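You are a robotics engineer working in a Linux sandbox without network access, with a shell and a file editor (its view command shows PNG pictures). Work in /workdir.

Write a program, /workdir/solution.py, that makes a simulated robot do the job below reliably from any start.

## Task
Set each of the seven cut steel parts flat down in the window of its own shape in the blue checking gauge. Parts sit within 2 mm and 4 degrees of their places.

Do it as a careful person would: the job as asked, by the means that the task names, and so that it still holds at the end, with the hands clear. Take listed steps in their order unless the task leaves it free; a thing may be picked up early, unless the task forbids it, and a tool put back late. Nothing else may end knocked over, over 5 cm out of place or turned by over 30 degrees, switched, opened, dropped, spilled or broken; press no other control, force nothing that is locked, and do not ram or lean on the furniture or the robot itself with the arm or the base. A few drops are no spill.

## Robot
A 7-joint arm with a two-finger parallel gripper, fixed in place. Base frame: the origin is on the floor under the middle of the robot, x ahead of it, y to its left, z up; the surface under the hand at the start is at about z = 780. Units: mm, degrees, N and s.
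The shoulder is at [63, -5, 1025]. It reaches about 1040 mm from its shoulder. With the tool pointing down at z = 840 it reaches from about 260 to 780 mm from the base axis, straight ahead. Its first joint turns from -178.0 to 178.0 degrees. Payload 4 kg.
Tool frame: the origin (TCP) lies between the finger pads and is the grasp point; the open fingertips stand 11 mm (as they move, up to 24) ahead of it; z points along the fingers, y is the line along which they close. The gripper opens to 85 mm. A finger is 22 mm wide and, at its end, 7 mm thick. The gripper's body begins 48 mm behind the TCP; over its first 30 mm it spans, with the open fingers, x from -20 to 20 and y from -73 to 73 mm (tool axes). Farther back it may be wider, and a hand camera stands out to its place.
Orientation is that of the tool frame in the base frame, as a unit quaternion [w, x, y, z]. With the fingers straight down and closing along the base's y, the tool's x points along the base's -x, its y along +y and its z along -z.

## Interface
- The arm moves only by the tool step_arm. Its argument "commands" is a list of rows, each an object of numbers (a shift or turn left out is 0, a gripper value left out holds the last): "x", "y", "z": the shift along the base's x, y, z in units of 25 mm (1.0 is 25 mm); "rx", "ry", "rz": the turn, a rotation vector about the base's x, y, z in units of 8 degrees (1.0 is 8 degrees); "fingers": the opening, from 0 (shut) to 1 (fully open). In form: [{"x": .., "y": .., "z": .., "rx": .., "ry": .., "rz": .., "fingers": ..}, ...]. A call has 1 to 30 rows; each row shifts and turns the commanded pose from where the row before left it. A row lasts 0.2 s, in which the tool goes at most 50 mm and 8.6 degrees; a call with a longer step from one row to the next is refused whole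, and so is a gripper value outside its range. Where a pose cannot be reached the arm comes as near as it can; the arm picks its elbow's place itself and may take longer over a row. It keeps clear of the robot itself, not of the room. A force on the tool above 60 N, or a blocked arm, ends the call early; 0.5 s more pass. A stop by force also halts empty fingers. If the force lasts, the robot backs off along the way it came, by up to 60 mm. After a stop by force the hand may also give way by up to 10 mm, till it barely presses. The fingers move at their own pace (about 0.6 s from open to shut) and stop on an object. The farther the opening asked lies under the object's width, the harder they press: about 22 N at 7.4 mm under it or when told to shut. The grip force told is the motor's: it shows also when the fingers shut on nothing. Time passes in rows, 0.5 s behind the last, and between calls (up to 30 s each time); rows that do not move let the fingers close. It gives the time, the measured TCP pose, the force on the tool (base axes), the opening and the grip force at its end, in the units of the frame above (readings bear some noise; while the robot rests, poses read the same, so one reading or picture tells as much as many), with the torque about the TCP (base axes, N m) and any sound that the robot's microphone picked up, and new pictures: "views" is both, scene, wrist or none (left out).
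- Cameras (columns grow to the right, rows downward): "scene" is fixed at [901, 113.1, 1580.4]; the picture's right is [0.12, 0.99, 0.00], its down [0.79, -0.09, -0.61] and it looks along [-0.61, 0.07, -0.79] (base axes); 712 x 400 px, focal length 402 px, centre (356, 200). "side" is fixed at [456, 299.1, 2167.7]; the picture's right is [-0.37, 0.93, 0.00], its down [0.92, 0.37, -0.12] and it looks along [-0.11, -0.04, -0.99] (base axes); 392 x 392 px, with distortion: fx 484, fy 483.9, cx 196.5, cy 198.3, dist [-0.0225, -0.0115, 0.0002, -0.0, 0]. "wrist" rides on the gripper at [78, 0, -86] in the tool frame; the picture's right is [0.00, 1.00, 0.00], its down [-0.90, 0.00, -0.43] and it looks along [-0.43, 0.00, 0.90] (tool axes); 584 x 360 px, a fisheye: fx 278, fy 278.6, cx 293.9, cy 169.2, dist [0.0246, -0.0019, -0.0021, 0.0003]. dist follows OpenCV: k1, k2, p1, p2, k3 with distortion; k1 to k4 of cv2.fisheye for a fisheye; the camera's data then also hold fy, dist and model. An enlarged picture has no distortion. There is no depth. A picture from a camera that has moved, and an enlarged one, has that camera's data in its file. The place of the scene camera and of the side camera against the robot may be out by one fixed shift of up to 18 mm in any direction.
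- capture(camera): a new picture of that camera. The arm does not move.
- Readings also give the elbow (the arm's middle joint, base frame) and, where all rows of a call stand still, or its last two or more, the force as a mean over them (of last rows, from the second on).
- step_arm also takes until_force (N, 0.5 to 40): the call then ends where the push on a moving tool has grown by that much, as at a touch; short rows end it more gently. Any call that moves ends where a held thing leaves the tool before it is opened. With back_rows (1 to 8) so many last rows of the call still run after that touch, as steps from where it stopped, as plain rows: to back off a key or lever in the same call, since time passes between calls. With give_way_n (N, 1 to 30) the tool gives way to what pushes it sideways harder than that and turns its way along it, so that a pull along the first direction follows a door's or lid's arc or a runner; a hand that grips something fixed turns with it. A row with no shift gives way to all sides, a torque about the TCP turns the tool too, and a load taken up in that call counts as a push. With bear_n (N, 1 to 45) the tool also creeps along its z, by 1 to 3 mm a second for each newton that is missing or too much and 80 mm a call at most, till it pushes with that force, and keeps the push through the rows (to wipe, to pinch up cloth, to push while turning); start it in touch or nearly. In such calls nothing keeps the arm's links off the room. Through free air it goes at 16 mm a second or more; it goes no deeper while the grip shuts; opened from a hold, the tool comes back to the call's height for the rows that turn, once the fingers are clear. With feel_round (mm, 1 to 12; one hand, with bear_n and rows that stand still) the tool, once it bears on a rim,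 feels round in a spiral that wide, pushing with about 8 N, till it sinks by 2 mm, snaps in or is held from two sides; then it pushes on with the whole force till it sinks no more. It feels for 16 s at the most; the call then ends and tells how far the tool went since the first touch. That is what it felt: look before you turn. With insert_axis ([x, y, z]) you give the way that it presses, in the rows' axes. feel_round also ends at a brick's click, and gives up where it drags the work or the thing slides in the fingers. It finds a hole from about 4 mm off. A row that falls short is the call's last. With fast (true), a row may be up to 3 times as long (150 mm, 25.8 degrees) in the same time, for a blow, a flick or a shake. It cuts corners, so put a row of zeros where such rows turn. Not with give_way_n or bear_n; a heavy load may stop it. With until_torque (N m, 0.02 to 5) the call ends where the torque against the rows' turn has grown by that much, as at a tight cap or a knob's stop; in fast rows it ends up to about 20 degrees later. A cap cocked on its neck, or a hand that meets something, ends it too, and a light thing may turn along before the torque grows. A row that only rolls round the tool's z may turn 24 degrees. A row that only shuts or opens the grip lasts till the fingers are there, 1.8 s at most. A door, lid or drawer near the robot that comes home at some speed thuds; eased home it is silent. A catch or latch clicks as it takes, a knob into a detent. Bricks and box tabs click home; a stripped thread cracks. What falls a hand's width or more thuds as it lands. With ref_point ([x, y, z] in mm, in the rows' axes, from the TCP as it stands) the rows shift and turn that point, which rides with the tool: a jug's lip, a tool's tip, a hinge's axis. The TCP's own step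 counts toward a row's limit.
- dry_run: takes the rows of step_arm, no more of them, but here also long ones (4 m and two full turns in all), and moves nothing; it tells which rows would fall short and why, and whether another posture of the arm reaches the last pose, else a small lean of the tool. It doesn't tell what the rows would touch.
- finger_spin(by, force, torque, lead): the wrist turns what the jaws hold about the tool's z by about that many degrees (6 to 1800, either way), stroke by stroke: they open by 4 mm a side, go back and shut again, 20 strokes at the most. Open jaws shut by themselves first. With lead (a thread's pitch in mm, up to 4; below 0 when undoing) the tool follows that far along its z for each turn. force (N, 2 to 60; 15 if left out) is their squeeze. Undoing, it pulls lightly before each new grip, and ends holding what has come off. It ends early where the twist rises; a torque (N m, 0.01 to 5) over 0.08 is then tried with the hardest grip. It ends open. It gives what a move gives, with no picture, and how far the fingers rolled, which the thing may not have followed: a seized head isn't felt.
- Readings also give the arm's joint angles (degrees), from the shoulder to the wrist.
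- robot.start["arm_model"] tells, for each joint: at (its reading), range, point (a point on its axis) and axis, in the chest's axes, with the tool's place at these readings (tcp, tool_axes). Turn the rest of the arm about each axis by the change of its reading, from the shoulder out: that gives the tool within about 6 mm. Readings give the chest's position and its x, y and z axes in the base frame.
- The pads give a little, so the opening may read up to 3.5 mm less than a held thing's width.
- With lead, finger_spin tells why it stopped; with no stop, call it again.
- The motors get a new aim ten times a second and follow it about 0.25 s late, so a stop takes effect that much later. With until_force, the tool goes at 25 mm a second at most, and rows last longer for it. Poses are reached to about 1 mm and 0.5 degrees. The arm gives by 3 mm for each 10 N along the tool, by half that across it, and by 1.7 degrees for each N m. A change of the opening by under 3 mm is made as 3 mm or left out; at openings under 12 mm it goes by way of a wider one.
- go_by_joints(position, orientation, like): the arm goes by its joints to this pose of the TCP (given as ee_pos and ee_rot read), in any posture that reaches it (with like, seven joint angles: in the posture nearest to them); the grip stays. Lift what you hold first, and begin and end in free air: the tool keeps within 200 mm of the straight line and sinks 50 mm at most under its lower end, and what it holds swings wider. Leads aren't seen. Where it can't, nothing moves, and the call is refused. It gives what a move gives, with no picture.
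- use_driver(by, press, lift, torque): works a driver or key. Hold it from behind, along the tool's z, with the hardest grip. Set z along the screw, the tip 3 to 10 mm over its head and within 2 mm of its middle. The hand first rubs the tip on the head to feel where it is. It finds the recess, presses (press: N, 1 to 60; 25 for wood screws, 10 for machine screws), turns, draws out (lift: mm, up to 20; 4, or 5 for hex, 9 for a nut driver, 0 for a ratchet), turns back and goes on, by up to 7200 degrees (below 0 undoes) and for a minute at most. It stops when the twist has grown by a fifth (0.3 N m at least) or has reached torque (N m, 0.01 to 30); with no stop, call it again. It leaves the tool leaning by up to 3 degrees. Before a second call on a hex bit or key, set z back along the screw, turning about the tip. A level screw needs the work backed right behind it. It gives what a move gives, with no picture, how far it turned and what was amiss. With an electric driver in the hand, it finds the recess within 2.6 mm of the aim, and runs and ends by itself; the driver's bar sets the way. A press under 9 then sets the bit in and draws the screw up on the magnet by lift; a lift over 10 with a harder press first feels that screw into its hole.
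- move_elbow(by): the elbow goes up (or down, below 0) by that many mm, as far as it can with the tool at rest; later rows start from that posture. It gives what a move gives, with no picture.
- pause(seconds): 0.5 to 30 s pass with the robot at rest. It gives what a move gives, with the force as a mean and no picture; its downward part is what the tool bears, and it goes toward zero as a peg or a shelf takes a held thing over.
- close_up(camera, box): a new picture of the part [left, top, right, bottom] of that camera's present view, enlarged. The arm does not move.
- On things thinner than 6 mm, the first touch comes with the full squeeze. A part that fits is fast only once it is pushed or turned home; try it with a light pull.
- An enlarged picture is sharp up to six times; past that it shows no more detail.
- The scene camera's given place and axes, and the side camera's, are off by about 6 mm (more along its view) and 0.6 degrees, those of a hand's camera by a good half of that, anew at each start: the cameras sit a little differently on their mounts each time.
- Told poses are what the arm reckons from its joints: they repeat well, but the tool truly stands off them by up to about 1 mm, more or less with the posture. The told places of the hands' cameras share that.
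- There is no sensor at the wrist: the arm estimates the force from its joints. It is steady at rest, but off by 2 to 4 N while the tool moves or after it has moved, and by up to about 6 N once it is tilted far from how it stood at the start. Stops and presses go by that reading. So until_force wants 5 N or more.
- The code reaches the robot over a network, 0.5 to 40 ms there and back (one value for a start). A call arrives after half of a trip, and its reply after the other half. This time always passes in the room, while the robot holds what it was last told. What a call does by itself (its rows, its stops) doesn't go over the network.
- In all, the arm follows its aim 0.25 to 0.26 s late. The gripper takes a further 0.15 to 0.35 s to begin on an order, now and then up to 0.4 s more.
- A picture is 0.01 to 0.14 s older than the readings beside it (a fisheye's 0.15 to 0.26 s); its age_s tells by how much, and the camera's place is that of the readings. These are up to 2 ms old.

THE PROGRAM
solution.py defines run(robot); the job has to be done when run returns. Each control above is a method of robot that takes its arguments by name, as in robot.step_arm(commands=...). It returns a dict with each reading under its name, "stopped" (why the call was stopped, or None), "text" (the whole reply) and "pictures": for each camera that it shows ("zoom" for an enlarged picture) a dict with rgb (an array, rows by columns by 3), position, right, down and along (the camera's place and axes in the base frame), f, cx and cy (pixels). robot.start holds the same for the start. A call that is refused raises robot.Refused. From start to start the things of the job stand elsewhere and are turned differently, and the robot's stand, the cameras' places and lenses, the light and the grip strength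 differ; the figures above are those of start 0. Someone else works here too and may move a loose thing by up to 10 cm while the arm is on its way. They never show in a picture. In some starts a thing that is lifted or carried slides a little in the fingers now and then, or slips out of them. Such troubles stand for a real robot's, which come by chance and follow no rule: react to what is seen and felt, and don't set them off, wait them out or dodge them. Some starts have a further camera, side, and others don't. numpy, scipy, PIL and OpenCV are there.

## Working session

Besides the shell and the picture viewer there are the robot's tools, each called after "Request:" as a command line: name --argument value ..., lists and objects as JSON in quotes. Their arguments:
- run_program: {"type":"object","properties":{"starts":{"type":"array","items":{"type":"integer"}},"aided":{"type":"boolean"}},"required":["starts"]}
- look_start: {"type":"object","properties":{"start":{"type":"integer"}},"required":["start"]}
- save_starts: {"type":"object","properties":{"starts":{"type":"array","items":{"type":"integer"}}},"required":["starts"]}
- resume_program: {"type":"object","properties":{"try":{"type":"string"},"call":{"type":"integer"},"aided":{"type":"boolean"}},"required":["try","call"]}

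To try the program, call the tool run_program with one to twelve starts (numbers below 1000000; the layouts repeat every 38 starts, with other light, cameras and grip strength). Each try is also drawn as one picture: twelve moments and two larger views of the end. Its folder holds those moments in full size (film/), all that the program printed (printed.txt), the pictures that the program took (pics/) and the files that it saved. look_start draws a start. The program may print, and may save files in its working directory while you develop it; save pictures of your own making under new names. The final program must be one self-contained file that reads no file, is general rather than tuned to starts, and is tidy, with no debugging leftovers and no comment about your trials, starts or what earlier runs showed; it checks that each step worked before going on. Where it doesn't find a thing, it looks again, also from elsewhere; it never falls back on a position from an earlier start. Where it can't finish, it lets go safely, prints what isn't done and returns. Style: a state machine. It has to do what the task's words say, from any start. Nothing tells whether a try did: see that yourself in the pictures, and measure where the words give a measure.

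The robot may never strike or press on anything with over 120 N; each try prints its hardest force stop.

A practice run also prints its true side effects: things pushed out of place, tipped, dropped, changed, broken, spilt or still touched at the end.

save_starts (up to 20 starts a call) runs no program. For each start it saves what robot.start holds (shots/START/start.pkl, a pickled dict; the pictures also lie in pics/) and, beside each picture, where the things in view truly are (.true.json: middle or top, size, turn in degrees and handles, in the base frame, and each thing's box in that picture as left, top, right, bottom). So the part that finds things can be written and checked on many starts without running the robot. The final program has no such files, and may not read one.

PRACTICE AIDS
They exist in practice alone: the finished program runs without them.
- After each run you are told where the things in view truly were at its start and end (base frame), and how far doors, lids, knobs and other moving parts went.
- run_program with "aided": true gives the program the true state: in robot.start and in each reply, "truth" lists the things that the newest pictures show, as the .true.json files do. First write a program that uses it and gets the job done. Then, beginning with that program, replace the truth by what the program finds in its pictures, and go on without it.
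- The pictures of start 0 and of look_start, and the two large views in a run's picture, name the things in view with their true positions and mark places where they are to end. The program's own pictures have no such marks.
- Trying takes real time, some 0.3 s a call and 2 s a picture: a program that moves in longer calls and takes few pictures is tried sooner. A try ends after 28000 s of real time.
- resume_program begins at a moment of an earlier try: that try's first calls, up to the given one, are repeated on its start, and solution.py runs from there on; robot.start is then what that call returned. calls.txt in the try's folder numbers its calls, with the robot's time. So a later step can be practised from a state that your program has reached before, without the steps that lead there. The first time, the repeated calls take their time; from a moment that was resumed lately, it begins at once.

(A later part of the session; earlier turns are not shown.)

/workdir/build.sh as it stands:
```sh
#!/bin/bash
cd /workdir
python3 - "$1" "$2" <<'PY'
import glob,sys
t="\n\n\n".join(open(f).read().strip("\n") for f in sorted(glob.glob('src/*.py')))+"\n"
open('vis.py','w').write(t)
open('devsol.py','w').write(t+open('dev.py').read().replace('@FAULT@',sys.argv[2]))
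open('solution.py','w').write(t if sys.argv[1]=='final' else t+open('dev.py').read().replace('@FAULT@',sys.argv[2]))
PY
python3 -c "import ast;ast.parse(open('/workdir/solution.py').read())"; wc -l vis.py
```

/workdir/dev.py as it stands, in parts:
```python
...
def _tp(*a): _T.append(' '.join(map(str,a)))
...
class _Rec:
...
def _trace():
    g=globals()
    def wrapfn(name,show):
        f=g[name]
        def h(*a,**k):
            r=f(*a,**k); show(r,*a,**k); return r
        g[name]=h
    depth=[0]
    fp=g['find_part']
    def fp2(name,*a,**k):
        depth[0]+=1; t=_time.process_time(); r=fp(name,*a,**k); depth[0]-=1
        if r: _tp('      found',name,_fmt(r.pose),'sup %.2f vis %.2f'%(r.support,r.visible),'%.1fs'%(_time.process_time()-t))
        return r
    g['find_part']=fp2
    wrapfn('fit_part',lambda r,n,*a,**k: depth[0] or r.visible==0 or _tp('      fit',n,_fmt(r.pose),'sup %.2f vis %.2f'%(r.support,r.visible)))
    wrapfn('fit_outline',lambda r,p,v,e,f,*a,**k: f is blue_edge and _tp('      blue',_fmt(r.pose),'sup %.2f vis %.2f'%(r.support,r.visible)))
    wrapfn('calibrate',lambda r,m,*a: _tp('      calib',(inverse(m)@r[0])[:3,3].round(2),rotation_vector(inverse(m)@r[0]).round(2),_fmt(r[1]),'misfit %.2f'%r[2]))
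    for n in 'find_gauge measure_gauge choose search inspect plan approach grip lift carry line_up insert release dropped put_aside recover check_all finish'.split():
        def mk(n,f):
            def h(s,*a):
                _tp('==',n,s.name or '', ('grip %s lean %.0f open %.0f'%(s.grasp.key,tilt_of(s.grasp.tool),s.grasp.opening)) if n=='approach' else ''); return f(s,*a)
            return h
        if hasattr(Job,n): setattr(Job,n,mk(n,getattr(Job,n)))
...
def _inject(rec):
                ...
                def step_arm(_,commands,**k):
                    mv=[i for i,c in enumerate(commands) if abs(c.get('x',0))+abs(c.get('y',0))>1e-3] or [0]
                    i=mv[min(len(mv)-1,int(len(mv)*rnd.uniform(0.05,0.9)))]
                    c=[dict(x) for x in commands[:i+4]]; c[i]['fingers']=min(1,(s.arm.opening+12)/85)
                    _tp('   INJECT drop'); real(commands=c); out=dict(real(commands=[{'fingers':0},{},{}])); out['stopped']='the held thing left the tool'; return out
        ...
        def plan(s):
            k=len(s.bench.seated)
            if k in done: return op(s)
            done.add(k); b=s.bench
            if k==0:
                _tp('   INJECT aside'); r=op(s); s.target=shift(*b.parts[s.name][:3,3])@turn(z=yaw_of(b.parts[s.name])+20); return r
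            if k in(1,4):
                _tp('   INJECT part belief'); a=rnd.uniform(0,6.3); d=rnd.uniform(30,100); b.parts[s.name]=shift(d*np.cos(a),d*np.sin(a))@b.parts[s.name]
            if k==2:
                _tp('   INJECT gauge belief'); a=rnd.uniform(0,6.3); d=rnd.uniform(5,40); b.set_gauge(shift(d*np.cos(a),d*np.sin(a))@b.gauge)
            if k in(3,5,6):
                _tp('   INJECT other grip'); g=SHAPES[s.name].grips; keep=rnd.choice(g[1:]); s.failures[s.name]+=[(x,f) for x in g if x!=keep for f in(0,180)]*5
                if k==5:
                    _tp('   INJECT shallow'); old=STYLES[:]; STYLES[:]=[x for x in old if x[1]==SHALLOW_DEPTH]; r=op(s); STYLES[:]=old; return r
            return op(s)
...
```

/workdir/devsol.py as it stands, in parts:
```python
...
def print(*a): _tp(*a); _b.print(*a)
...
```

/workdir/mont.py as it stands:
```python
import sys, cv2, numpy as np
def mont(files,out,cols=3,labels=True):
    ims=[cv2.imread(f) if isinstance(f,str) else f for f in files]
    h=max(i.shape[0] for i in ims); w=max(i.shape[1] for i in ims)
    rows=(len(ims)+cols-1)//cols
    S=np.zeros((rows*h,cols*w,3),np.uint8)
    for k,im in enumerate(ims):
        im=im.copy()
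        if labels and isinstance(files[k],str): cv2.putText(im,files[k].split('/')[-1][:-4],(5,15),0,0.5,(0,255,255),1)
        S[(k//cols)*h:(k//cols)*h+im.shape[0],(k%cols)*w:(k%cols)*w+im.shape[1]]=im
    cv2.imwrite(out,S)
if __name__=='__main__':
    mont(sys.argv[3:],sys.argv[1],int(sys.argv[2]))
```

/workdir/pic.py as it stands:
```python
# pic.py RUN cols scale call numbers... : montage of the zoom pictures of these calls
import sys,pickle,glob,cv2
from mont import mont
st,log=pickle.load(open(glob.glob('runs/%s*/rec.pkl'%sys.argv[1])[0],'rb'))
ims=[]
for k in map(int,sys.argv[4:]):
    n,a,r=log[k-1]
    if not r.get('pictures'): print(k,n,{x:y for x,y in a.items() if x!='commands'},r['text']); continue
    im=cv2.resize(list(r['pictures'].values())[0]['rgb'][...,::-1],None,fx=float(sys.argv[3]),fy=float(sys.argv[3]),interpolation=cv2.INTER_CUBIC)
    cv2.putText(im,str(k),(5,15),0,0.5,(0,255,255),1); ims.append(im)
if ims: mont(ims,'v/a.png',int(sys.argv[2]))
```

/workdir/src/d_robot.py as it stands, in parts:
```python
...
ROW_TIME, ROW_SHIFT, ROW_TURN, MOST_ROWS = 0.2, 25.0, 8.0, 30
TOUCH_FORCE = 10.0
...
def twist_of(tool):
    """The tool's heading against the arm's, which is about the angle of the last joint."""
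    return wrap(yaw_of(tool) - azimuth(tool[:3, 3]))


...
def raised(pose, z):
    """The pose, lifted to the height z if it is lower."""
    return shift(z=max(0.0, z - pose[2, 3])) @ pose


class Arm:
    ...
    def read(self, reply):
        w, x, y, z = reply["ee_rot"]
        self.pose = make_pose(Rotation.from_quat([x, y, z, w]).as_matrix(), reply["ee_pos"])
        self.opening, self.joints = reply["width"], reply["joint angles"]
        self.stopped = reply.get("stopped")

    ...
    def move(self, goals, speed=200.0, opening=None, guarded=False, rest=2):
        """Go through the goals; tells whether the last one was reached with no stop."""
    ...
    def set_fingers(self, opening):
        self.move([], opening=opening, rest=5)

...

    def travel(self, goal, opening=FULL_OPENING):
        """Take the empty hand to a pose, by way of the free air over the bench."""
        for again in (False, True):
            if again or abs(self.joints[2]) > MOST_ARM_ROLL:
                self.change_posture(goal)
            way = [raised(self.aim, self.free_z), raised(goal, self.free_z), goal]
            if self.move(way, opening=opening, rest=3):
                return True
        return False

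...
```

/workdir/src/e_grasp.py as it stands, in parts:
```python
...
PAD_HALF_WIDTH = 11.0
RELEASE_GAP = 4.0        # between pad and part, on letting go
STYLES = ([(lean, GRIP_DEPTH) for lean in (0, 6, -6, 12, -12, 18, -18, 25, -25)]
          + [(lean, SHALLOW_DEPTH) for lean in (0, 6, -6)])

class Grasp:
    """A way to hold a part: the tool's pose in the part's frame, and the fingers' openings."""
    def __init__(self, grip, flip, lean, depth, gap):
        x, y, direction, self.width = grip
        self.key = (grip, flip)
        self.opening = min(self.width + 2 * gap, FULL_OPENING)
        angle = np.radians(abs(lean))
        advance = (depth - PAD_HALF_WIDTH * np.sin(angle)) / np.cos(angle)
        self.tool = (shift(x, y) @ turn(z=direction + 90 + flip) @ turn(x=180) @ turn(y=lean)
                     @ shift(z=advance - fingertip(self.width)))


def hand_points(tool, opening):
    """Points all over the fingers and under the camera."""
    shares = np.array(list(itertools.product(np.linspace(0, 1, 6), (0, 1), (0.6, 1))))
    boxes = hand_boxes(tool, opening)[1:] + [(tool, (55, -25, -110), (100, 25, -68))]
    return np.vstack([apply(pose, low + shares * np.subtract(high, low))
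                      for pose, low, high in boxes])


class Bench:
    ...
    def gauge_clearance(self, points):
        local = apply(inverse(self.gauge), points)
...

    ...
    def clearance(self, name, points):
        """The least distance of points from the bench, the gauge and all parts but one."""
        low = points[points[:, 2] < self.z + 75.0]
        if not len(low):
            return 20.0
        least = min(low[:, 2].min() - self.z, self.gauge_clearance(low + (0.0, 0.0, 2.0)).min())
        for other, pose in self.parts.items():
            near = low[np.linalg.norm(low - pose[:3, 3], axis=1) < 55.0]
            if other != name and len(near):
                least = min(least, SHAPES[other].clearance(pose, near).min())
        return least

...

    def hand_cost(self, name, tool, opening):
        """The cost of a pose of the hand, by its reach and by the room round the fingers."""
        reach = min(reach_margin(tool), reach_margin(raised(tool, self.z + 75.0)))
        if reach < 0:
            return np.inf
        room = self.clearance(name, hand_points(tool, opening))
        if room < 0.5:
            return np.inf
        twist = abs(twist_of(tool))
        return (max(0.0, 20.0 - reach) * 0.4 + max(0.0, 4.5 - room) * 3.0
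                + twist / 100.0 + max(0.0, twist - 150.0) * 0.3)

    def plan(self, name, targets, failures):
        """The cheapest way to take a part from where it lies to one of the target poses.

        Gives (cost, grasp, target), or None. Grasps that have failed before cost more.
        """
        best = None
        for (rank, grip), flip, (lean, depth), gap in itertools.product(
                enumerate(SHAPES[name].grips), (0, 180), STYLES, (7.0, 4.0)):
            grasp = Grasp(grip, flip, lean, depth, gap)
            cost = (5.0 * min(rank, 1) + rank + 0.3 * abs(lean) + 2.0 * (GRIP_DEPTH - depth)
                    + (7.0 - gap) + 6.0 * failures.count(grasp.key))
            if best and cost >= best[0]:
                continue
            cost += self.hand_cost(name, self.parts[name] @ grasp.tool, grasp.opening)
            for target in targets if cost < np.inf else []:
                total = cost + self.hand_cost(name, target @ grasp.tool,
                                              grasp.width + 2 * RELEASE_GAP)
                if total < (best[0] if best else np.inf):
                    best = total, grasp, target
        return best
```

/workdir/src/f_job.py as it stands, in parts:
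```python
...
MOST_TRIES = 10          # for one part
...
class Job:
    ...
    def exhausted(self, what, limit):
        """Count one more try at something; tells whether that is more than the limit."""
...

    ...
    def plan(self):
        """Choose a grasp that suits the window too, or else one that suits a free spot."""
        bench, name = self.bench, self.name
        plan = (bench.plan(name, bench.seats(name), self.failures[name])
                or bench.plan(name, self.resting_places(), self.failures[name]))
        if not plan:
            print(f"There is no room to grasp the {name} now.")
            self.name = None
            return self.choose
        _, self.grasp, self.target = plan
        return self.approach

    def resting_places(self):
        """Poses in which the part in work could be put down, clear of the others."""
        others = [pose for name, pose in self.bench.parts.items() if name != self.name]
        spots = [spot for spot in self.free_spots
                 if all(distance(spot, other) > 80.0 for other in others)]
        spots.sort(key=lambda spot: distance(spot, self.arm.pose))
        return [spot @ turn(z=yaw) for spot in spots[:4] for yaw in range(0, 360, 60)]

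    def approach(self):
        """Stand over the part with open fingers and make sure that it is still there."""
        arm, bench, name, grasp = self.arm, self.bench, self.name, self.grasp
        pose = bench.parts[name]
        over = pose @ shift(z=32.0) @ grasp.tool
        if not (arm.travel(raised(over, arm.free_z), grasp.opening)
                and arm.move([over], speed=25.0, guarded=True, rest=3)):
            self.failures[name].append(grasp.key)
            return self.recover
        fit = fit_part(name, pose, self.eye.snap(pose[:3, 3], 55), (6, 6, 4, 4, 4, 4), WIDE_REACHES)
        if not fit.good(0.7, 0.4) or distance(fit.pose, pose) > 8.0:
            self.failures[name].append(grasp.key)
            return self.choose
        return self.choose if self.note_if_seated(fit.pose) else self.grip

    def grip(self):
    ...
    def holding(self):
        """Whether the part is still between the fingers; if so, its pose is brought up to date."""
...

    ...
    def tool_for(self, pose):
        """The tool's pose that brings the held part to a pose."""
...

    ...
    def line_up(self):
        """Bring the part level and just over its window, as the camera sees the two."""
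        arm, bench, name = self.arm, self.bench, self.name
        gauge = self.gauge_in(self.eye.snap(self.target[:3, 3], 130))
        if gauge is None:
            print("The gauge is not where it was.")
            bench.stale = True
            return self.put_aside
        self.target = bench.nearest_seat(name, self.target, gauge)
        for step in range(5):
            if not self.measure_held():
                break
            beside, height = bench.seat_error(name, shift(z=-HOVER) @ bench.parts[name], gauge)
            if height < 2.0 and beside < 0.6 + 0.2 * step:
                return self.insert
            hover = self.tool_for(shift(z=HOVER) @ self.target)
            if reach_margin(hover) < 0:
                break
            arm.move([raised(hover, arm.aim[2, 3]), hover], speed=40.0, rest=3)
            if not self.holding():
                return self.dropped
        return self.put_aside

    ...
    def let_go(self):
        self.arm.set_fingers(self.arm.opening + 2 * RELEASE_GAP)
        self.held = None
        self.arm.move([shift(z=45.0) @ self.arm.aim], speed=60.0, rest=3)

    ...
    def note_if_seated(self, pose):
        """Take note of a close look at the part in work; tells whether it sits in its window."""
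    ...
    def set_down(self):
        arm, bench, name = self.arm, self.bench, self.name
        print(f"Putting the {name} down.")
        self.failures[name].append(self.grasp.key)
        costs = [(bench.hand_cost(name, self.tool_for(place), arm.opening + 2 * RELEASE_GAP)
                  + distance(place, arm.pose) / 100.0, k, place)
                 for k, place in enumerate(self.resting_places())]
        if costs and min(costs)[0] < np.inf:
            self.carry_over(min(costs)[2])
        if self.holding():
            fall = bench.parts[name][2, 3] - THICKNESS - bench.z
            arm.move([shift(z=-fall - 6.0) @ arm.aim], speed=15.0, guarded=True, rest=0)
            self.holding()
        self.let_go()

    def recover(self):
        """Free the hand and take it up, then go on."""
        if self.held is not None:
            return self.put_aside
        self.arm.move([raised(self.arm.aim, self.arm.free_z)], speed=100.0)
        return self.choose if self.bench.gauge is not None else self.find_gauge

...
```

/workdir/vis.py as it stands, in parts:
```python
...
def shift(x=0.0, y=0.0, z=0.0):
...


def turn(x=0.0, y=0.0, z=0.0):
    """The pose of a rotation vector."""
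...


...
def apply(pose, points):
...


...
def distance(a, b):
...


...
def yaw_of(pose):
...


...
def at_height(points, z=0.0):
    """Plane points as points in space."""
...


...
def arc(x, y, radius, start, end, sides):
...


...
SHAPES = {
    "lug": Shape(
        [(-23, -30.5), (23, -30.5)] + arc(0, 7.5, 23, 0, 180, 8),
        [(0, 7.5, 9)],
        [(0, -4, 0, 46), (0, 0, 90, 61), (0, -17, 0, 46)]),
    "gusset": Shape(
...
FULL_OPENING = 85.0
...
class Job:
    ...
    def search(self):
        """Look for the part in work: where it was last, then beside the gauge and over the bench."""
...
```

```bash
cd /workdir && cat > forces.py <<'E'
import re,sys,glob
for f in sorted(sum([glob.glob('runs/%s*/trace.txt'%p) for p in sys.argv[1:]],[])):
    state=None
    for l in open(f):
        if l.startswith('=='): state=l.strip()[3:30]
        m=re.search(r'F \[(\S+), (\S+), (\S+)\] (.*)',l)
        if m and not state.startswith('insert') and (max(abs(float(m[k])) for k in(1,2,3))>6.5 or 'force' in m[4]): print(f.split('/')[1],state,'|',re.sub(r'j \[.*?\]','',l.strip())[:120])
E
python3 forces.py 011 012 013; awk '/== dropped link/{p=1} p{print} /== lift link/{if(p)exit}' runs/013_start54/trace.txt | grep -v -E "close_up|== (choose|plan|recover)" | cut -c1-135; grep -B3 "== dropped link" runs/013_start54/trace.txt | cut -c1-135
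```

```text
012_start61 lift fork | #66 step_arm n=5 t=104 pos [482.6, 434.2, 856.5]  w 46.0 F [1.6, -1.1, -6.7]
012_start61 lift tee | #145 step_arm n=6 t=218 pos [322.8, 585.3, 859.8]  w 22.0 F [0.0, -0.4, -7.0]
013_start54 grip angle | #75 step_arm n=8 t=128 pos [574.4, 289.9, 819.5]  w 30.0 F [0.9, 0.3, 1.5] stopped in row 8: the force on the tool chang
013_start54 grip angle | #82 step_arm n=8 t=139 pos [574.8, 290.4, 819.6]  w 30.9 F [-0.5, 0.2, 9.1]
013_start54 grip angle | #90 step_arm n=5 t=154 pos [579.9, 294.5, 827.2]  w 0.0 F [0.2, 2.1, 13.6]
013_start68 lift gusset | #74 step_arm n=6 t=120 pos [216.1, 558.8, 858.9]  w 40.8 F [-0.2, 0.9, -6.7]
== dropped link 
The link has slipped from the fingers.
   #165 step_arm n=4 t=279 pos [460.5, 426.0, 879.8] j [44, 45, -6, 70, 5, 65, 11] w 0.0 F [1.1, 1.1, -2.1] 
== inspect link 
   #166 step_arm n=5 t=281 pos [433.2, 393.3, 879.3] j [45, 40, -3, 80, 2, 60, -1] w 84.8 F [0.1, 0.8, 0.6] 
      fit link (457.1 423.0 799.3 yaw -26.6 tilt 0.8) sup 0.17 vis 1.00
      found link (434.6 434.1 818.8 yaw -11.6 tilt 14.3) sup 0.96 vis 1.00 0.1s
== approach link grip ((0, 7, 0, 24), 0) lean 0 open 38
   #168 step_arm n=10 t=284 pos [444.8, 444.8, 879.7] j [42, 58, -12, 46, 4, 90, 29] w 38.0 F [-1.7, 0.6, 0.1] 
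   #169 step_arm n=7 t=286 pos [445.7, 445.6, 860.4] j [42, 59, -12, 47, 4, 88, 29] w 38.0 F [-1.4, 0.1, 0.5] 
      fit link (434.0 433.9 818.3 yaw -11.0 tilt 10.5) sup 0.99 vis 1.00
== grip link 
   #171 step_arm n=8 t=288 pos [436.4, 442.4, 829.3] j [45, 57, -10, 57, 7, 77, 26] w 38.0 F [-0.1, 0.9, 2.0] 
   #172 step_arm n=5 t=290 pos [436.6, 442.5, 829.3] j [45, 57, -10, 57, 7, 77, 26] w 23.9 F [0.5, 1.5, 1.7] 
== lift link 
   INJECT drop
   #163 step_arm n=19 t=276 pos [460.4, 426.2, 859.1] j [44, 47, -6, 71, 5, 62, 11] w 35.7 F [0.5, 0.0, 1.1] 
   #164 step_arm n=3 t=278 pos [460.3, 426.1, 859.0] j [44, 47, -6, 71, 5, 62, 11] w 0.0 F [0.4, -0.1, 1.3] 
== dropped link 
```

```bash
cd /workdir && python3 pic.py 013_start54 3 0.8 71 74 88 94 97
```

```text
(no output)
```

View /workdir/v/a.png

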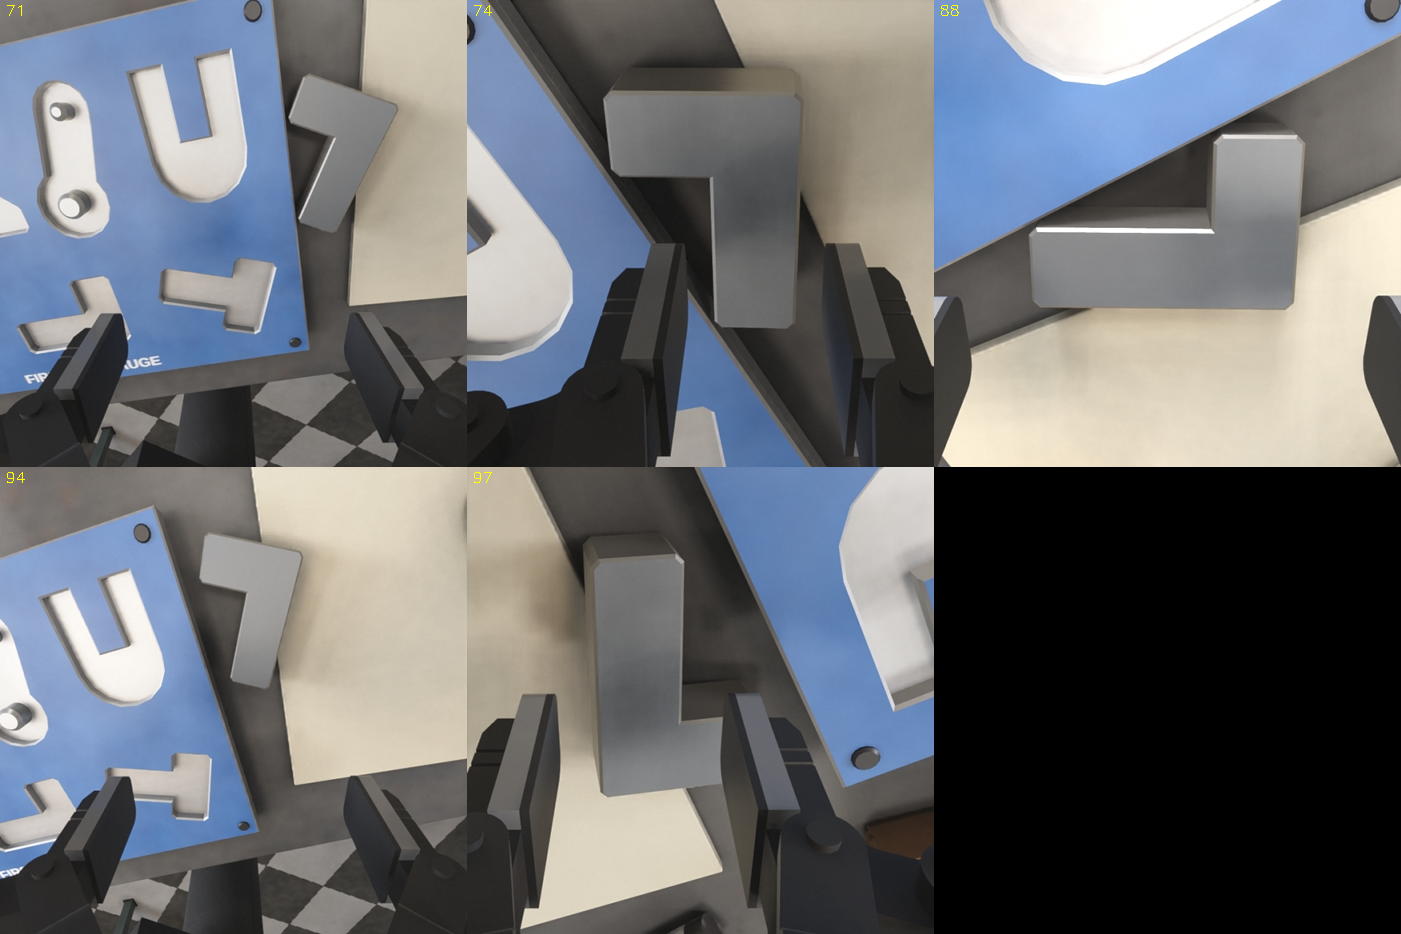

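```bash
cd /workdir && cat > ed.py <<'E'
def edit(path,*pairs):
    s=open(path).read()
    for old,new in pairs:
        assert s.count(old)==1,(path,s.count(old),old)
        s=s.replace(old,new)
    open(path,'w').write(s)
E
python3 - <<'E'
from ed import edit
edit('src/e_grasp.py',
("self.gauge_clearance(low + (0.0, 0.0, 2.0)).min())","self.gauge_clearance(low).min())"),
('''    def hand_cost(self, name, tool, opening):
        """The cost of a pose of the hand, by its reach and by the room round the fingers."""
''','''    def hand_cost(self, name, tool, width, opening):
        """The cost of a pose of the hand, by its reach and the room round open and shut fingers."""
'''),
('''        room = self.clearance(name, hand_points(tool, opening))
        if room < 0.5:
''','''        room = self.clearance(name, np.vstack([hand_points(tool, gap) for gap in (width, opening)]))
        if room < 1.0:
'''),
('''            cost += self.hand_cost(name, self.parts[name] @ grasp.tool, grasp.opening)
''','''            cost += self.hand_cost(name, self.parts[name] @ grasp.tool, grasp.width, grasp.opening)
'''),
('''                total = cost + self.hand_cost(name, target @ grasp.tool,
                                              grasp.width + 2 * RELEASE_GAP)
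''','''                total = cost + self.hand_cost(name, target @ grasp.tool, grasp.width, grasp.release)
'''),
('''        self.opening = min(self.width + 2 * gap, FULL_OPENING)
''','''        self.opening = min(self.width + 2 * gap, FULL_OPENING)
        self.release = self.width + 2 * RELEASE_GAP
'''),
('''    def plan(self, name, targets, failures):
''','''    def way_out(self, name):
        """The shift that takes a hemmed-in part farthest from what stands round it."""
        flank = apply(self.parts[name] @ shift(z=-5.0), SHAPES[name].face_edge[0][::3])
        ways = at_height(arc(0, 0, DRAG_LENGTH, 0, 330, 11))
        return max(ways, key=lambda way: sum(self.clearance(name, flank + share * way)
                                             for share in (0.2, 0.5, 1.0)))

    def plan(self, name, targets, failures):
'''),
('''RELEASE_GAP = 4.0        # between pad and part, on letting go
''','''RELEASE_GAP = 4.0        # between pad and part, on letting go
DRAG_LENGTH = 20.0
'''))
edit('src/d_robot.py',
('''    def travel(self, goal''','''    def drag(self, way):
        """Bear down lightly and draw what lies under the fingertips along."""
        row = dict(zip("xy", (way[:2] / ROW_SHIFT / 6).tolist()))
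        self.read(self.robot.step_arm(commands=[row] * 6 + [{}], bear_n=TOUCH_FORCE))
        self.aim = self.pose

    def travel(self, goal'''))
edit('src/f_job.py',
('''        if not plan:
            print(f"There is no room to grasp the {name} now.")
            self.name = None
            return self.choose
        _, self.grasp, self.target = plan
        return self.approach
''','''        if not plan:
            print(f"There is no room to grasp the {name}.")
            return self.give_up if self.exhausted(("drag", name), 3) else self.drag
        _, self.grasp, self.target = plan
        return self.approach

    def drag(self):
        """Put the fingertips on a hemmed-in part and draw it toward free space."""
        arm, bench, name = self.arm, self.bench, self.name
        level = shift(*bench.parts[name][:3, 3]) @ turn(z=yaw_of(bench.parts[name]))
        grasp = min((Grasp(SHAPES[name].grips[0], flip, 0, 8.0, -8.0) for flip in (0, 180)),
                    key=lambda grasp: abs(twist_of(level @ grasp.tool)))
        self.confirmed.clear()
        if arm.travel(raised(level @ grasp.tool, arm.free_z), grasp.opening):
            if not arm.move([level @ grasp.tool], speed=20.0, guarded=True):
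                arm.drag(bench.way_out(name))
        return self.recover
'''),
('''        return self.choose if self.note_if_seated(fit.pose) else self.grip
''','''        if self.note_if_seated(fit.pose):
            return self.choose
        if bench.hand_cost(name, fit.pose @ grasp.tool, grasp.width, grasp.opening) < np.inf:
            return self.grip
        return self.give_up if self.exhausted(name, MOST_TRIES) else self.plan
'''),
('''        costs = [(bench.hand_cost(name, self.tool_for(place), arm.opening + 2 * RELEASE_GAP)
                  + distance(place, arm.pose) / 100.0, k, place)
''','''        costs = [(bench.hand_cost(name, self.tool_for(place), self.grasp.width, self.grasp.release)
                  + distance(place, arm.pose) / 100.0, k, place)
'''),
("self.arm.set_fingers(self.arm.opening + 2 * RELEASE_GAP)","self.arm.set_fingers(self.grasp.release)"),
('''            arm.move([raised(hover, arm.aim[2, 3]), hover], speed=40.0, rest=3)
            if not self.holding():
                return self.dropped
''','''            arm.move([raised(hover, arm.aim[2, 3]), hover], speed=25.0, guarded=True, rest=3)
            if not self.holding():
                return self.dropped
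            if arm.stopped:
                break
'''),
('''    def recover(self):
''','''    def give_up(self):
        """Leave the part in work where it is, and go on with the others."""
        self.tries[self.name] = MOST_TRIES
        return self.choose

    def recover(self):
'''),
)
edit('dev.py',("release dropped put_aside","release dropped drag give_up put_aside"),
("            if k==2:\n","""            if k==1 and rnd.random()<0.7:
                b.parts[s.name]=shift(-d*np.cos(a),-d*np.sin(a))@b.parts[s.name]; _tp('   INJECT drag'); return s.drag
            if k==2:
"""),
("for f in(0,180)]*5","for f in(0,180)]*6"))
E
./build.sh dev misc && python3 t7.py
```

```text
1327 vis.py
on lug {'direct': 60} 3.8
on gusset {'direct': 60} 4.1
on angle {'direct': 60} 2.8
on tee {'direct': 60} 2.5
on flange {'direct': 60} 4.1
on link {'direct': 60} 6.2
on fork {'direct': 60} 3.6
beside lug {'direct': 60} 3.9
beside gusset {'direct': 48, 'none': 12} 4.9
beside angle {'direct': 59, 'none': 1} 3.2
beside tee {'direct': 56, 'none': 4} 3.2
beside flange {'direct': 54, 'none': 6} 5.8
beside link {'direct': 59, 'none': 1} 4.9
beside fork {'direct': 60} 3.8
```

Request:
run_program --starts '[69,70,71,73,74,75]'

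```text
start 69: the program ran to its end; ended at 366 s after 220 calls; force stops 0; side effects: none; picture: runs/014_start69/film.png
truly, at the start (base frame, mm): cut lug middle [603.0, 94.0, 795.0], turned -94.0 degrees; cut gusset middle [156.0, 571.0, 795.0], turned -6.0 degrees; cut angle middle [657.0, 237.0, 795.0], turned -44.0 degrees; cut tee middle [310.0, 573.0, 795.0], turned 48.0 degrees; cut flange middle [739.0, 258.0, 794.0], turned 48.0 degrees; cut link middle [229.0, 478.0, 795.0], turned -43.0 degrees; cut fork middle [263.0, 690.0, 795.0], turned -171.0 degrees; checking gauge middle [442.0, 400.0, 792.0], turned -45.0 degrees; wide parts board middle [243.0, 596.0, 782.0], turned -43.0 degrees
truly, at the end (base frame, mm): cut lug middle [400.0, 506.0, 803.0], turned 135.0 degrees; cut gusset middle [454.0, 452.0, 803.0], turned -45.0 degrees; cut angle middle [411.0, 369.0, 803.0], turned 45.0 degrees; cut tee middle [478.0, 301.0, 803.0], turned -155.0 degrees; cut flange middle [343.0, 437.0, 803.0], turned -165.0 degrees; cut link middle [500.0, 404.0, 803.0], turned -60.0 degrees; cut fork middle [549.0, 358.0, 803.0], turned -45.0 degrees; checking gauge middle [442.0, 400.0, 792.0], turned -45.0 degrees; wide parts board middle [243.0, 596.0, 782.0], turned -43.0 degrees; wire brush middle [455.0, 641.0, 794.0], turned 128.0 degrees; sanding block middle [636.0, 453.0, 795.0], turned -53.0 degrees; narrow parts board middle [625.0, 214.0, 782.0], turned -44.0 degrees; near right strap middle [719.0, 678.0, 805.0], turned to -0.0 degrees (shut 0.0, open 50.0); marker pen middle [760.0, 322.0, 789.0], turned -33.0 degrees; near right strap nut middle [746.0, 677.0, 812.0], turned -45.0 degrees; spanner middle [254.0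, 849.0, 784.0], turned -39.0 degrees
truly, parts that move: near right strap turns from 0 (shut) to 50 (open) degrees: -0 at the start, -0 to -0 on the way, -0 at the end; near left strap turns from 0 (shut) to 50 (open) degrees: 0 at the start, 0 to 0 on the way, 0 at the end
Putting the lug down.
The lug is in its window.
The link is in its window.
The gauge is not where it was.
Putting the gusset down.
The gusset is in its window.
The angle is in its window.
The tee is in its window.
Putting the fork down.
The fork is in its window.
The flange is in its window.
All seven parts are in the gauge.

start 70: the program ran to its end; ended at 408 s after 232 calls; force stops 0; side effects: none; picture: runs/014_start70/film.png
truly, at the start (base frame, mm): cut lug middle [463.0, 99.0, 795.0], turned -42.0 degrees; cut gusset middle [49.0, 534.0, 795.0], turned -25.0 degrees; cut angle middle [526.0, 247.0, 795.0], turned -41.0 degrees; cut tee middle [247.0, 589.0, 795.0], turned 61.0 degrees; cut flange middle [580.0, 190.0, 795.0], turned 52.0 degrees; cut link middle [135.0, 450.0, 795.0], turned 153.0 degrees; cut fork middle [156.0, 618.0, 795.0], turned -37.0 degrees; checking gauge middle [336.0, 364.0, 792.0], turned -45.0 degrees; sanding block middle [530.0, 417.0, 795.0], turned -53.0 degrees; narrow parts board middle [515.0, 185.0, 782.0], turned -45.0 degrees; marker pen middle [654.0, 286.0, 789.0], turned -33.0 degrees; tape measure middle [668.0, 95.0, 813.0], turned 35.0 degrees; wire brush middle [349.0, 605.0, 794.0], turned 128.0 degrees
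truly, at the end (base frame, mm): cut lug middle [294.0, 471.0, 803.0], turned 135.0 degrees; cut gusset middle [349.0, 417.0, 803.0], turned -44.0 degrees; cut angle middle [305.0, 333.0, 803.0], turned 45.0 degrees; cut tee middle [373.0, 265.0, 803.0], turned -155.0 degrees; cut flange middle [237.0, 401.0, 803.0], turned -166.0 degrees; cut link middle [394.0, 368.0, 803.0], turned -60.0 degrees; cut fork middle [443.0, 323.0, 803.0], turned -45.0 degrees; checking gauge middle [336.0, 364.0, 792.0], turned -45.0 degrees; wide parts board middle [149.0, 552.0, 782.0], turned -45.0 degrees; wire brush middle [349.0, 605.0, 794.0], turned 128.0 degrees; sanding block middle [530.0, 417.0, 795.0], turned -53.0 degrees; narrow parts board middle [515.0, 185.0, 782.0], turned -45.0 degrees; near right strap middle [613.0, 642.0, 805.0], turned to -0.0 degrees (shut 0.0, open 50.0); marker pen middle [654.0, 286.0, 789.0], turned -33.0 degrees; spanner middle [149.0, 813.0, 784.0], turned -39.0 degrees
truly, parts that move: near right strap turns from 0 (shut) to 50 (open) degrees: -0 at the start, -0 to -0 on the way, -0 at the end; near left strap turns from 0 (shut) to 50 (open) degrees: 0 at the start, 0 to 0 on the way, 0 at the end
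Putting the lug down.
The lug has slipped from the fingers.
The lug is in its window.
The fork is in its window.
The gauge is not where it was.
Putting the flange down.
The flange is in its window.
The angle is in its window.
The tee is in its window.
The link is in its window.
The gusset is in its window.
All seven parts are in the gauge.

start 71: the program ran to its end; ended at 354 s after 210 calls; force stops 0; side effects: none; picture: runs/014_start71/film.png
truly, at the start (base frame, mm): cut lug middle [615.0, 131.0, 795.0], turned -102.0 degrees; cut gusset middle [129.0, 580.0, 795.0], turned 53.0 degrees; cut angle middle [596.0, 263.0, 795.0], turned -175.0 degrees; cut tee middle [347.0, 610.0, 795.0], turned -64.0 degrees; cut flange middle [742.0, 251.0, 795.0], turned -133.0 degrees; cut link middle [289.0, 517.0, 795.0], turned 118.0 degrees; cut fork middle [232.0, 657.0, 795.0], turned 22.0 degrees; wide parts board middle [254.0, 587.0, 782.0], turned -45.0 degrees; checking gauge middle [442.0, 400.0, 792.0], turned -45.0 degrees; wire brush middle [455.0, 641.0, 794.0], turned 128.0 degrees
truly, at the end (base frame, mm): cut lug middle [400.0, 506.0, 803.0], turned 135.0 degrees; cut gusset middle [455.0, 452.0, 803.0], turned -45.0 degrees; cut angle middle [410.0, 369.0, 803.0], turned 45.0 degrees; cut tee middle [479.0, 301.0, 803.0], turned -155.0 degrees; cut flange middle [343.0, 437.0, 803.0], turned 15.0 degrees; cut link middle [500.0, 404.0, 803.0], turned -60.0 degrees; cut fork middle [549.0, 358.0, 803.0], turned -45.0 degrees; checking gauge middle [442.0, 400.0, 792.0], turned -45.0 degrees; wide parts board middle [254.0, 587.0, 782.0], turned -45.0 degrees; wire brush middle [455.0, 641.0, 794.0], turned 128.0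 degrees; sanding block middle [636.0, 453.0, 795.0], turned -53.0 degrees; narrow parts board middle [627.0, 233.0, 782.0], turned -45.0 degrees; marker pen middle [760.0, 322.0, 789.0], turned -33.0 degrees; near right strap middle [719.0, 678.0, 805.0], turned to -0.0 degrees (shut 0.0, open 50.0); spanner middle [254.0, 849.0, 784.0], turned -39.0 degrees
truly, parts that move: near right strap turns from 0 (shut) to 50 (open) degrees: -0 at the start, -0 to -0 on the way, -0 at the end; near left strap turns from 0 (shut) to 50 (open) degrees: 0 at the start, 0 to 0 on the way, 0 at the end
Putting the lug down.
The lug is in its window.
The fork is in its window.
The gauge is not where it was.
Putting the tee down.
The tee is in its window.
The gusset is in its window.
The link is in its window.
The angle is in its window.
The flange is in its window.
All seven parts are in the gauge.

start 73: the program ran to its end; ended at 330 s after 205 calls; force stops 0; side effects: none; picture: runs/014_start73/film.png
truly, at the start (base frame, mm): cut lug middle [534.0, 143.0, 795.0], turned 133.0 degrees; cut gusset middle [152.0, 490.0, 795.0], turned 104.0 degrees; cut angle middle [610.0, 246.0, 795.0], turned 64.0 degrees; cut tee middle [318.0, 567.0, 795.0], turned 158.0 degrees; cut flange middle [683.0, 205.0, 795.0], turned -32.0 degrees; cut link middle [207.0, 435.0, 795.0], turned -48.0 degrees; cut fork middle [232.0, 652.0, 795.0], turned 164.0 degrees; checking gauge middle [407.0, 364.0, 792.0], turned -45.0 degrees; wide parts board middle [230.0, 546.0, 782.0], turned -43.0 degrees; wire brush middle [420.0, 605.0, 794.0], turned 128.0 degrees; sanding block middle [601.0, 417.0, 795.0], turned -53.0 degrees
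truly, at the end (base frame, mm): cut lug middle [365.0, 470.0, 803.0], turned 135.0 degrees; cut gusset middle [420.0, 416.0, 803.0], turned -45.0 degrees; cut angle middle [376.0, 333.0, 803.0], turned 45.0 degrees; cut tee middle [444.0, 265.0, 803.0], turned -155.0 degrees; cut flange middle [308.0, 401.0, 803.0], turned 15.0 degrees; cut link middle [465.0, 368.0, 803.0], turned -60.0 degrees; cut fork middle [514.0, 323.0, 803.0], turned -45.0 degrees; checking gauge middle [407.0, 364.0, 792.0], turned -45.0 degrees; wide parts board middle [230.0, 546.0, 782.0], turned -43.0 degrees; wire brush middle [420.0, 605.0, 794.0], turned 128.0 degrees; sanding block middle [601.0, 417.0, 795.0], turned -53.0 degrees; narrow parts board middle [595.0, 157.0, 782.0], turned -39.0 degrees; near right strap middle [684.0, 642.0, 805.0], turned to -0.0 degrees (shut 0.0, open 50.0); marker pen middle [725.0, 286.0, 789.0], turned -33.0 degrees; near right strap nut middle [711.0, 641.0, 812.0], turned -45.0 degrees; spanner middle [219.0, 813.0, 784.0], turned -39.0 degrees
truly, parts that move: near right strap turns from 0 (shut) to 50 (open) degrees: -0 at the start, -0 to -0 on the way, -0 at the end; near left strap turns from 0 (shut) to 50 (open) degrees: 0 at the start, 0 to 0 on the way, 0 at the end
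Putting the lug down.
The lug is in its window.
The link is in its window.
The gauge is not where it was.
Putting the tee down.
The tee is in its window.
The flange is in its window.
The angle is in its window.
The gusset is in its window.
The fork is in its window.
All seven parts are in the gauge.

start 74: the program ran to its end; ended at 1261 s after 921 calls; force stops 0; side effects: none; picture: runs/014_start74/film.png
truly, at the start (base frame, mm): cut lug middle [536.0, 54.0, 795.0], turned -1.0 degrees; cut gusset middle [171.0, 449.0, 795.0], turned 41.0 degrees; cut angle middle [644.0, 145.0, 795.0], turned -39.0 degrees; cut tee middle [342.0, 472.0, 795.0], turned 47.0 degrees; cut flange middle [690.0, 86.0, 795.0], turned -49.0 degrees; cut link middle [228.0, 380.0, 795.0], turned 121.0 degrees; cut fork middle [263.0, 535.0, 795.0], turned 180.0 degrees; wide parts board middle [239.0, 447.0, 782.0], turned -49.0 degrees; checking gauge middle [442.0, 258.0, 792.0], turned -45.0 degrees; wire brush middle [455.0, 499.0, 794.0], turned 128.0 degrees
truly, at the end (base frame, mm): cut lug middle [400.0, 364.0, 803.0], turned 135.0 degrees; cut gusset middle [455.0, 310.0, 803.0], turned -45.0 degrees; cut angle middle [411.0, 227.0, 803.0], turned 45.0 degrees; cut tee middle [479.0, 160.0, 803.0], turned -155.0 degrees; cut flange middle [344.0, 295.0, 803.0], turned 15.0 degrees; cut link middle [500.0, 262.0, 803.0], turned -60.0 degrees; cut fork middle [549.0, 216.0, 803.0], turned -45.0 degrees; checking gauge middle [442.0, 258.0, 792.0], turned -45.0 degrees; wide parts board middle [239.0, 447.0, 782.0], turned -49.0 degrees; wire brush middle [455.0, 499.0, 794.0], turned 128.0 degrees; sanding block middle [636.0, 311.0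, 795.0], turned -53.0 degrees; narrow parts board middle [635.0, 82.0, 782.0], turned -43.0 degrees; marker pen middle [760.0, 180.0, 789.0], turned -33.0 degrees; near right strap middle [719.0, 536.0, 805.0], turned to -0.0 degrees (shut 0.0, open 50.0); near right strap nut middle [746.0, 535.0, 812.0], turned -45.0 degrees; spanner middle [255.0, 707.0, 784.0], turned -39.0 degrees
truly, parts that move: near right strap turns from 0 (shut) to 50 (open) degrees: -0 at the start, -0 to -0 on the way, -0 at the end; near left strap turns from 0 (shut) to 50 (open) degrees: 0 at the start, 0 to 0 on the way, 0 at the end
Putting the lug down.
The lug is in its window.
The flange is in its window.
The gauge is not where it was.
Putting the fork down.
The fork is in its window.
Not in the gauge: gusset, angle, tee, link.

start 75: the program ran to its end; ended at 388 s after 231 calls; force stops 0; side effects: none; picture: runs/014_start75/film.png
truly, at the start (base frame, mm): cut lug middle [554.0, 115.0, 795.0], turned -47.0 degrees; cut gusset middle [129.0, 526.0, 795.0], turned 9.0 degrees; cut angle middle [635.0, 139.0, 795.0], turned -123.0 degrees; cut tee middle [272.0, 563.0, 795.0], turned -49.0 degrees; cut flange middle [689.0, 182.0, 795.0], turned 48.0 degrees; cut link middle [202.0, 486.0, 795.0], turned 126.0 degrees; cut fork middle [211.0, 621.0, 795.0], turned -36.0 degrees
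truly, at the end (base frame, mm): cut lug middle [365.0, 470.0, 803.0], turned 135.0 degrees; cut gusset middle [419.0, 416.0, 803.0], turned -45.0 degrees; cut angle middle [375.0, 334.0, 803.0], turned 45.0 degrees; cut tee middle [444.0, 266.0, 803.0], turned -155.0 degrees; cut flange middle [307.0, 401.0, 803.0], turned 15.0 degrees; cut link middle [465.0, 369.0, 803.0], turned -60.0 degrees; cut fork middle [514.0, 323.0, 803.0], turned -45.0 degrees; checking gauge middle [406.0, 364.0, 792.0], turned -45.0 degrees; wide parts board middle [206.0, 554.0, 782.0], turned -44.0 degrees; wire brush middle [420.0, 605.0, 794.0], turned 128.0 degrees; sanding block middle [601.0, 417.0, 795.0], turned -53.0 degrees; narrow parts board middle [584.0, 182.0, 782.0], turned -48.0 degrees; marker pen middle [725.0, 287.0, 789.0], turned -33.0 degrees; near right strap middle [683.0, 643.0, 805.0], turned to -0.0 degrees (shut 0.0, open 50.0); near right strap nut middle [710.0, 642.0, 812.0], turned -45.0 degrees; spanner middle [219.0, 813.0, 784.0], turned -39.0 degrees
truly, parts that move: near right strap turns from 0 (shut) to 50 (open) degrees: -0 at the start, -0 to -0 on the way, -0 at the end; near left strap turns from 0 (shut) to 50 (open) degrees: 0 at the start, 0 to 0 on the way, 0 at the end
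Putting the lug down.
The lug has slipped from the fingers.
The lug is in its window.
The fork is in its window.
The gauge is not where it was.
Putting the gusset down.
The gusset has slipped from the fingers.
The gusset is in its window.
The tee is in its window.
The link is in its window.
The flange is in its window.
The angle is in its window.
All seven parts are in the gauge.
```

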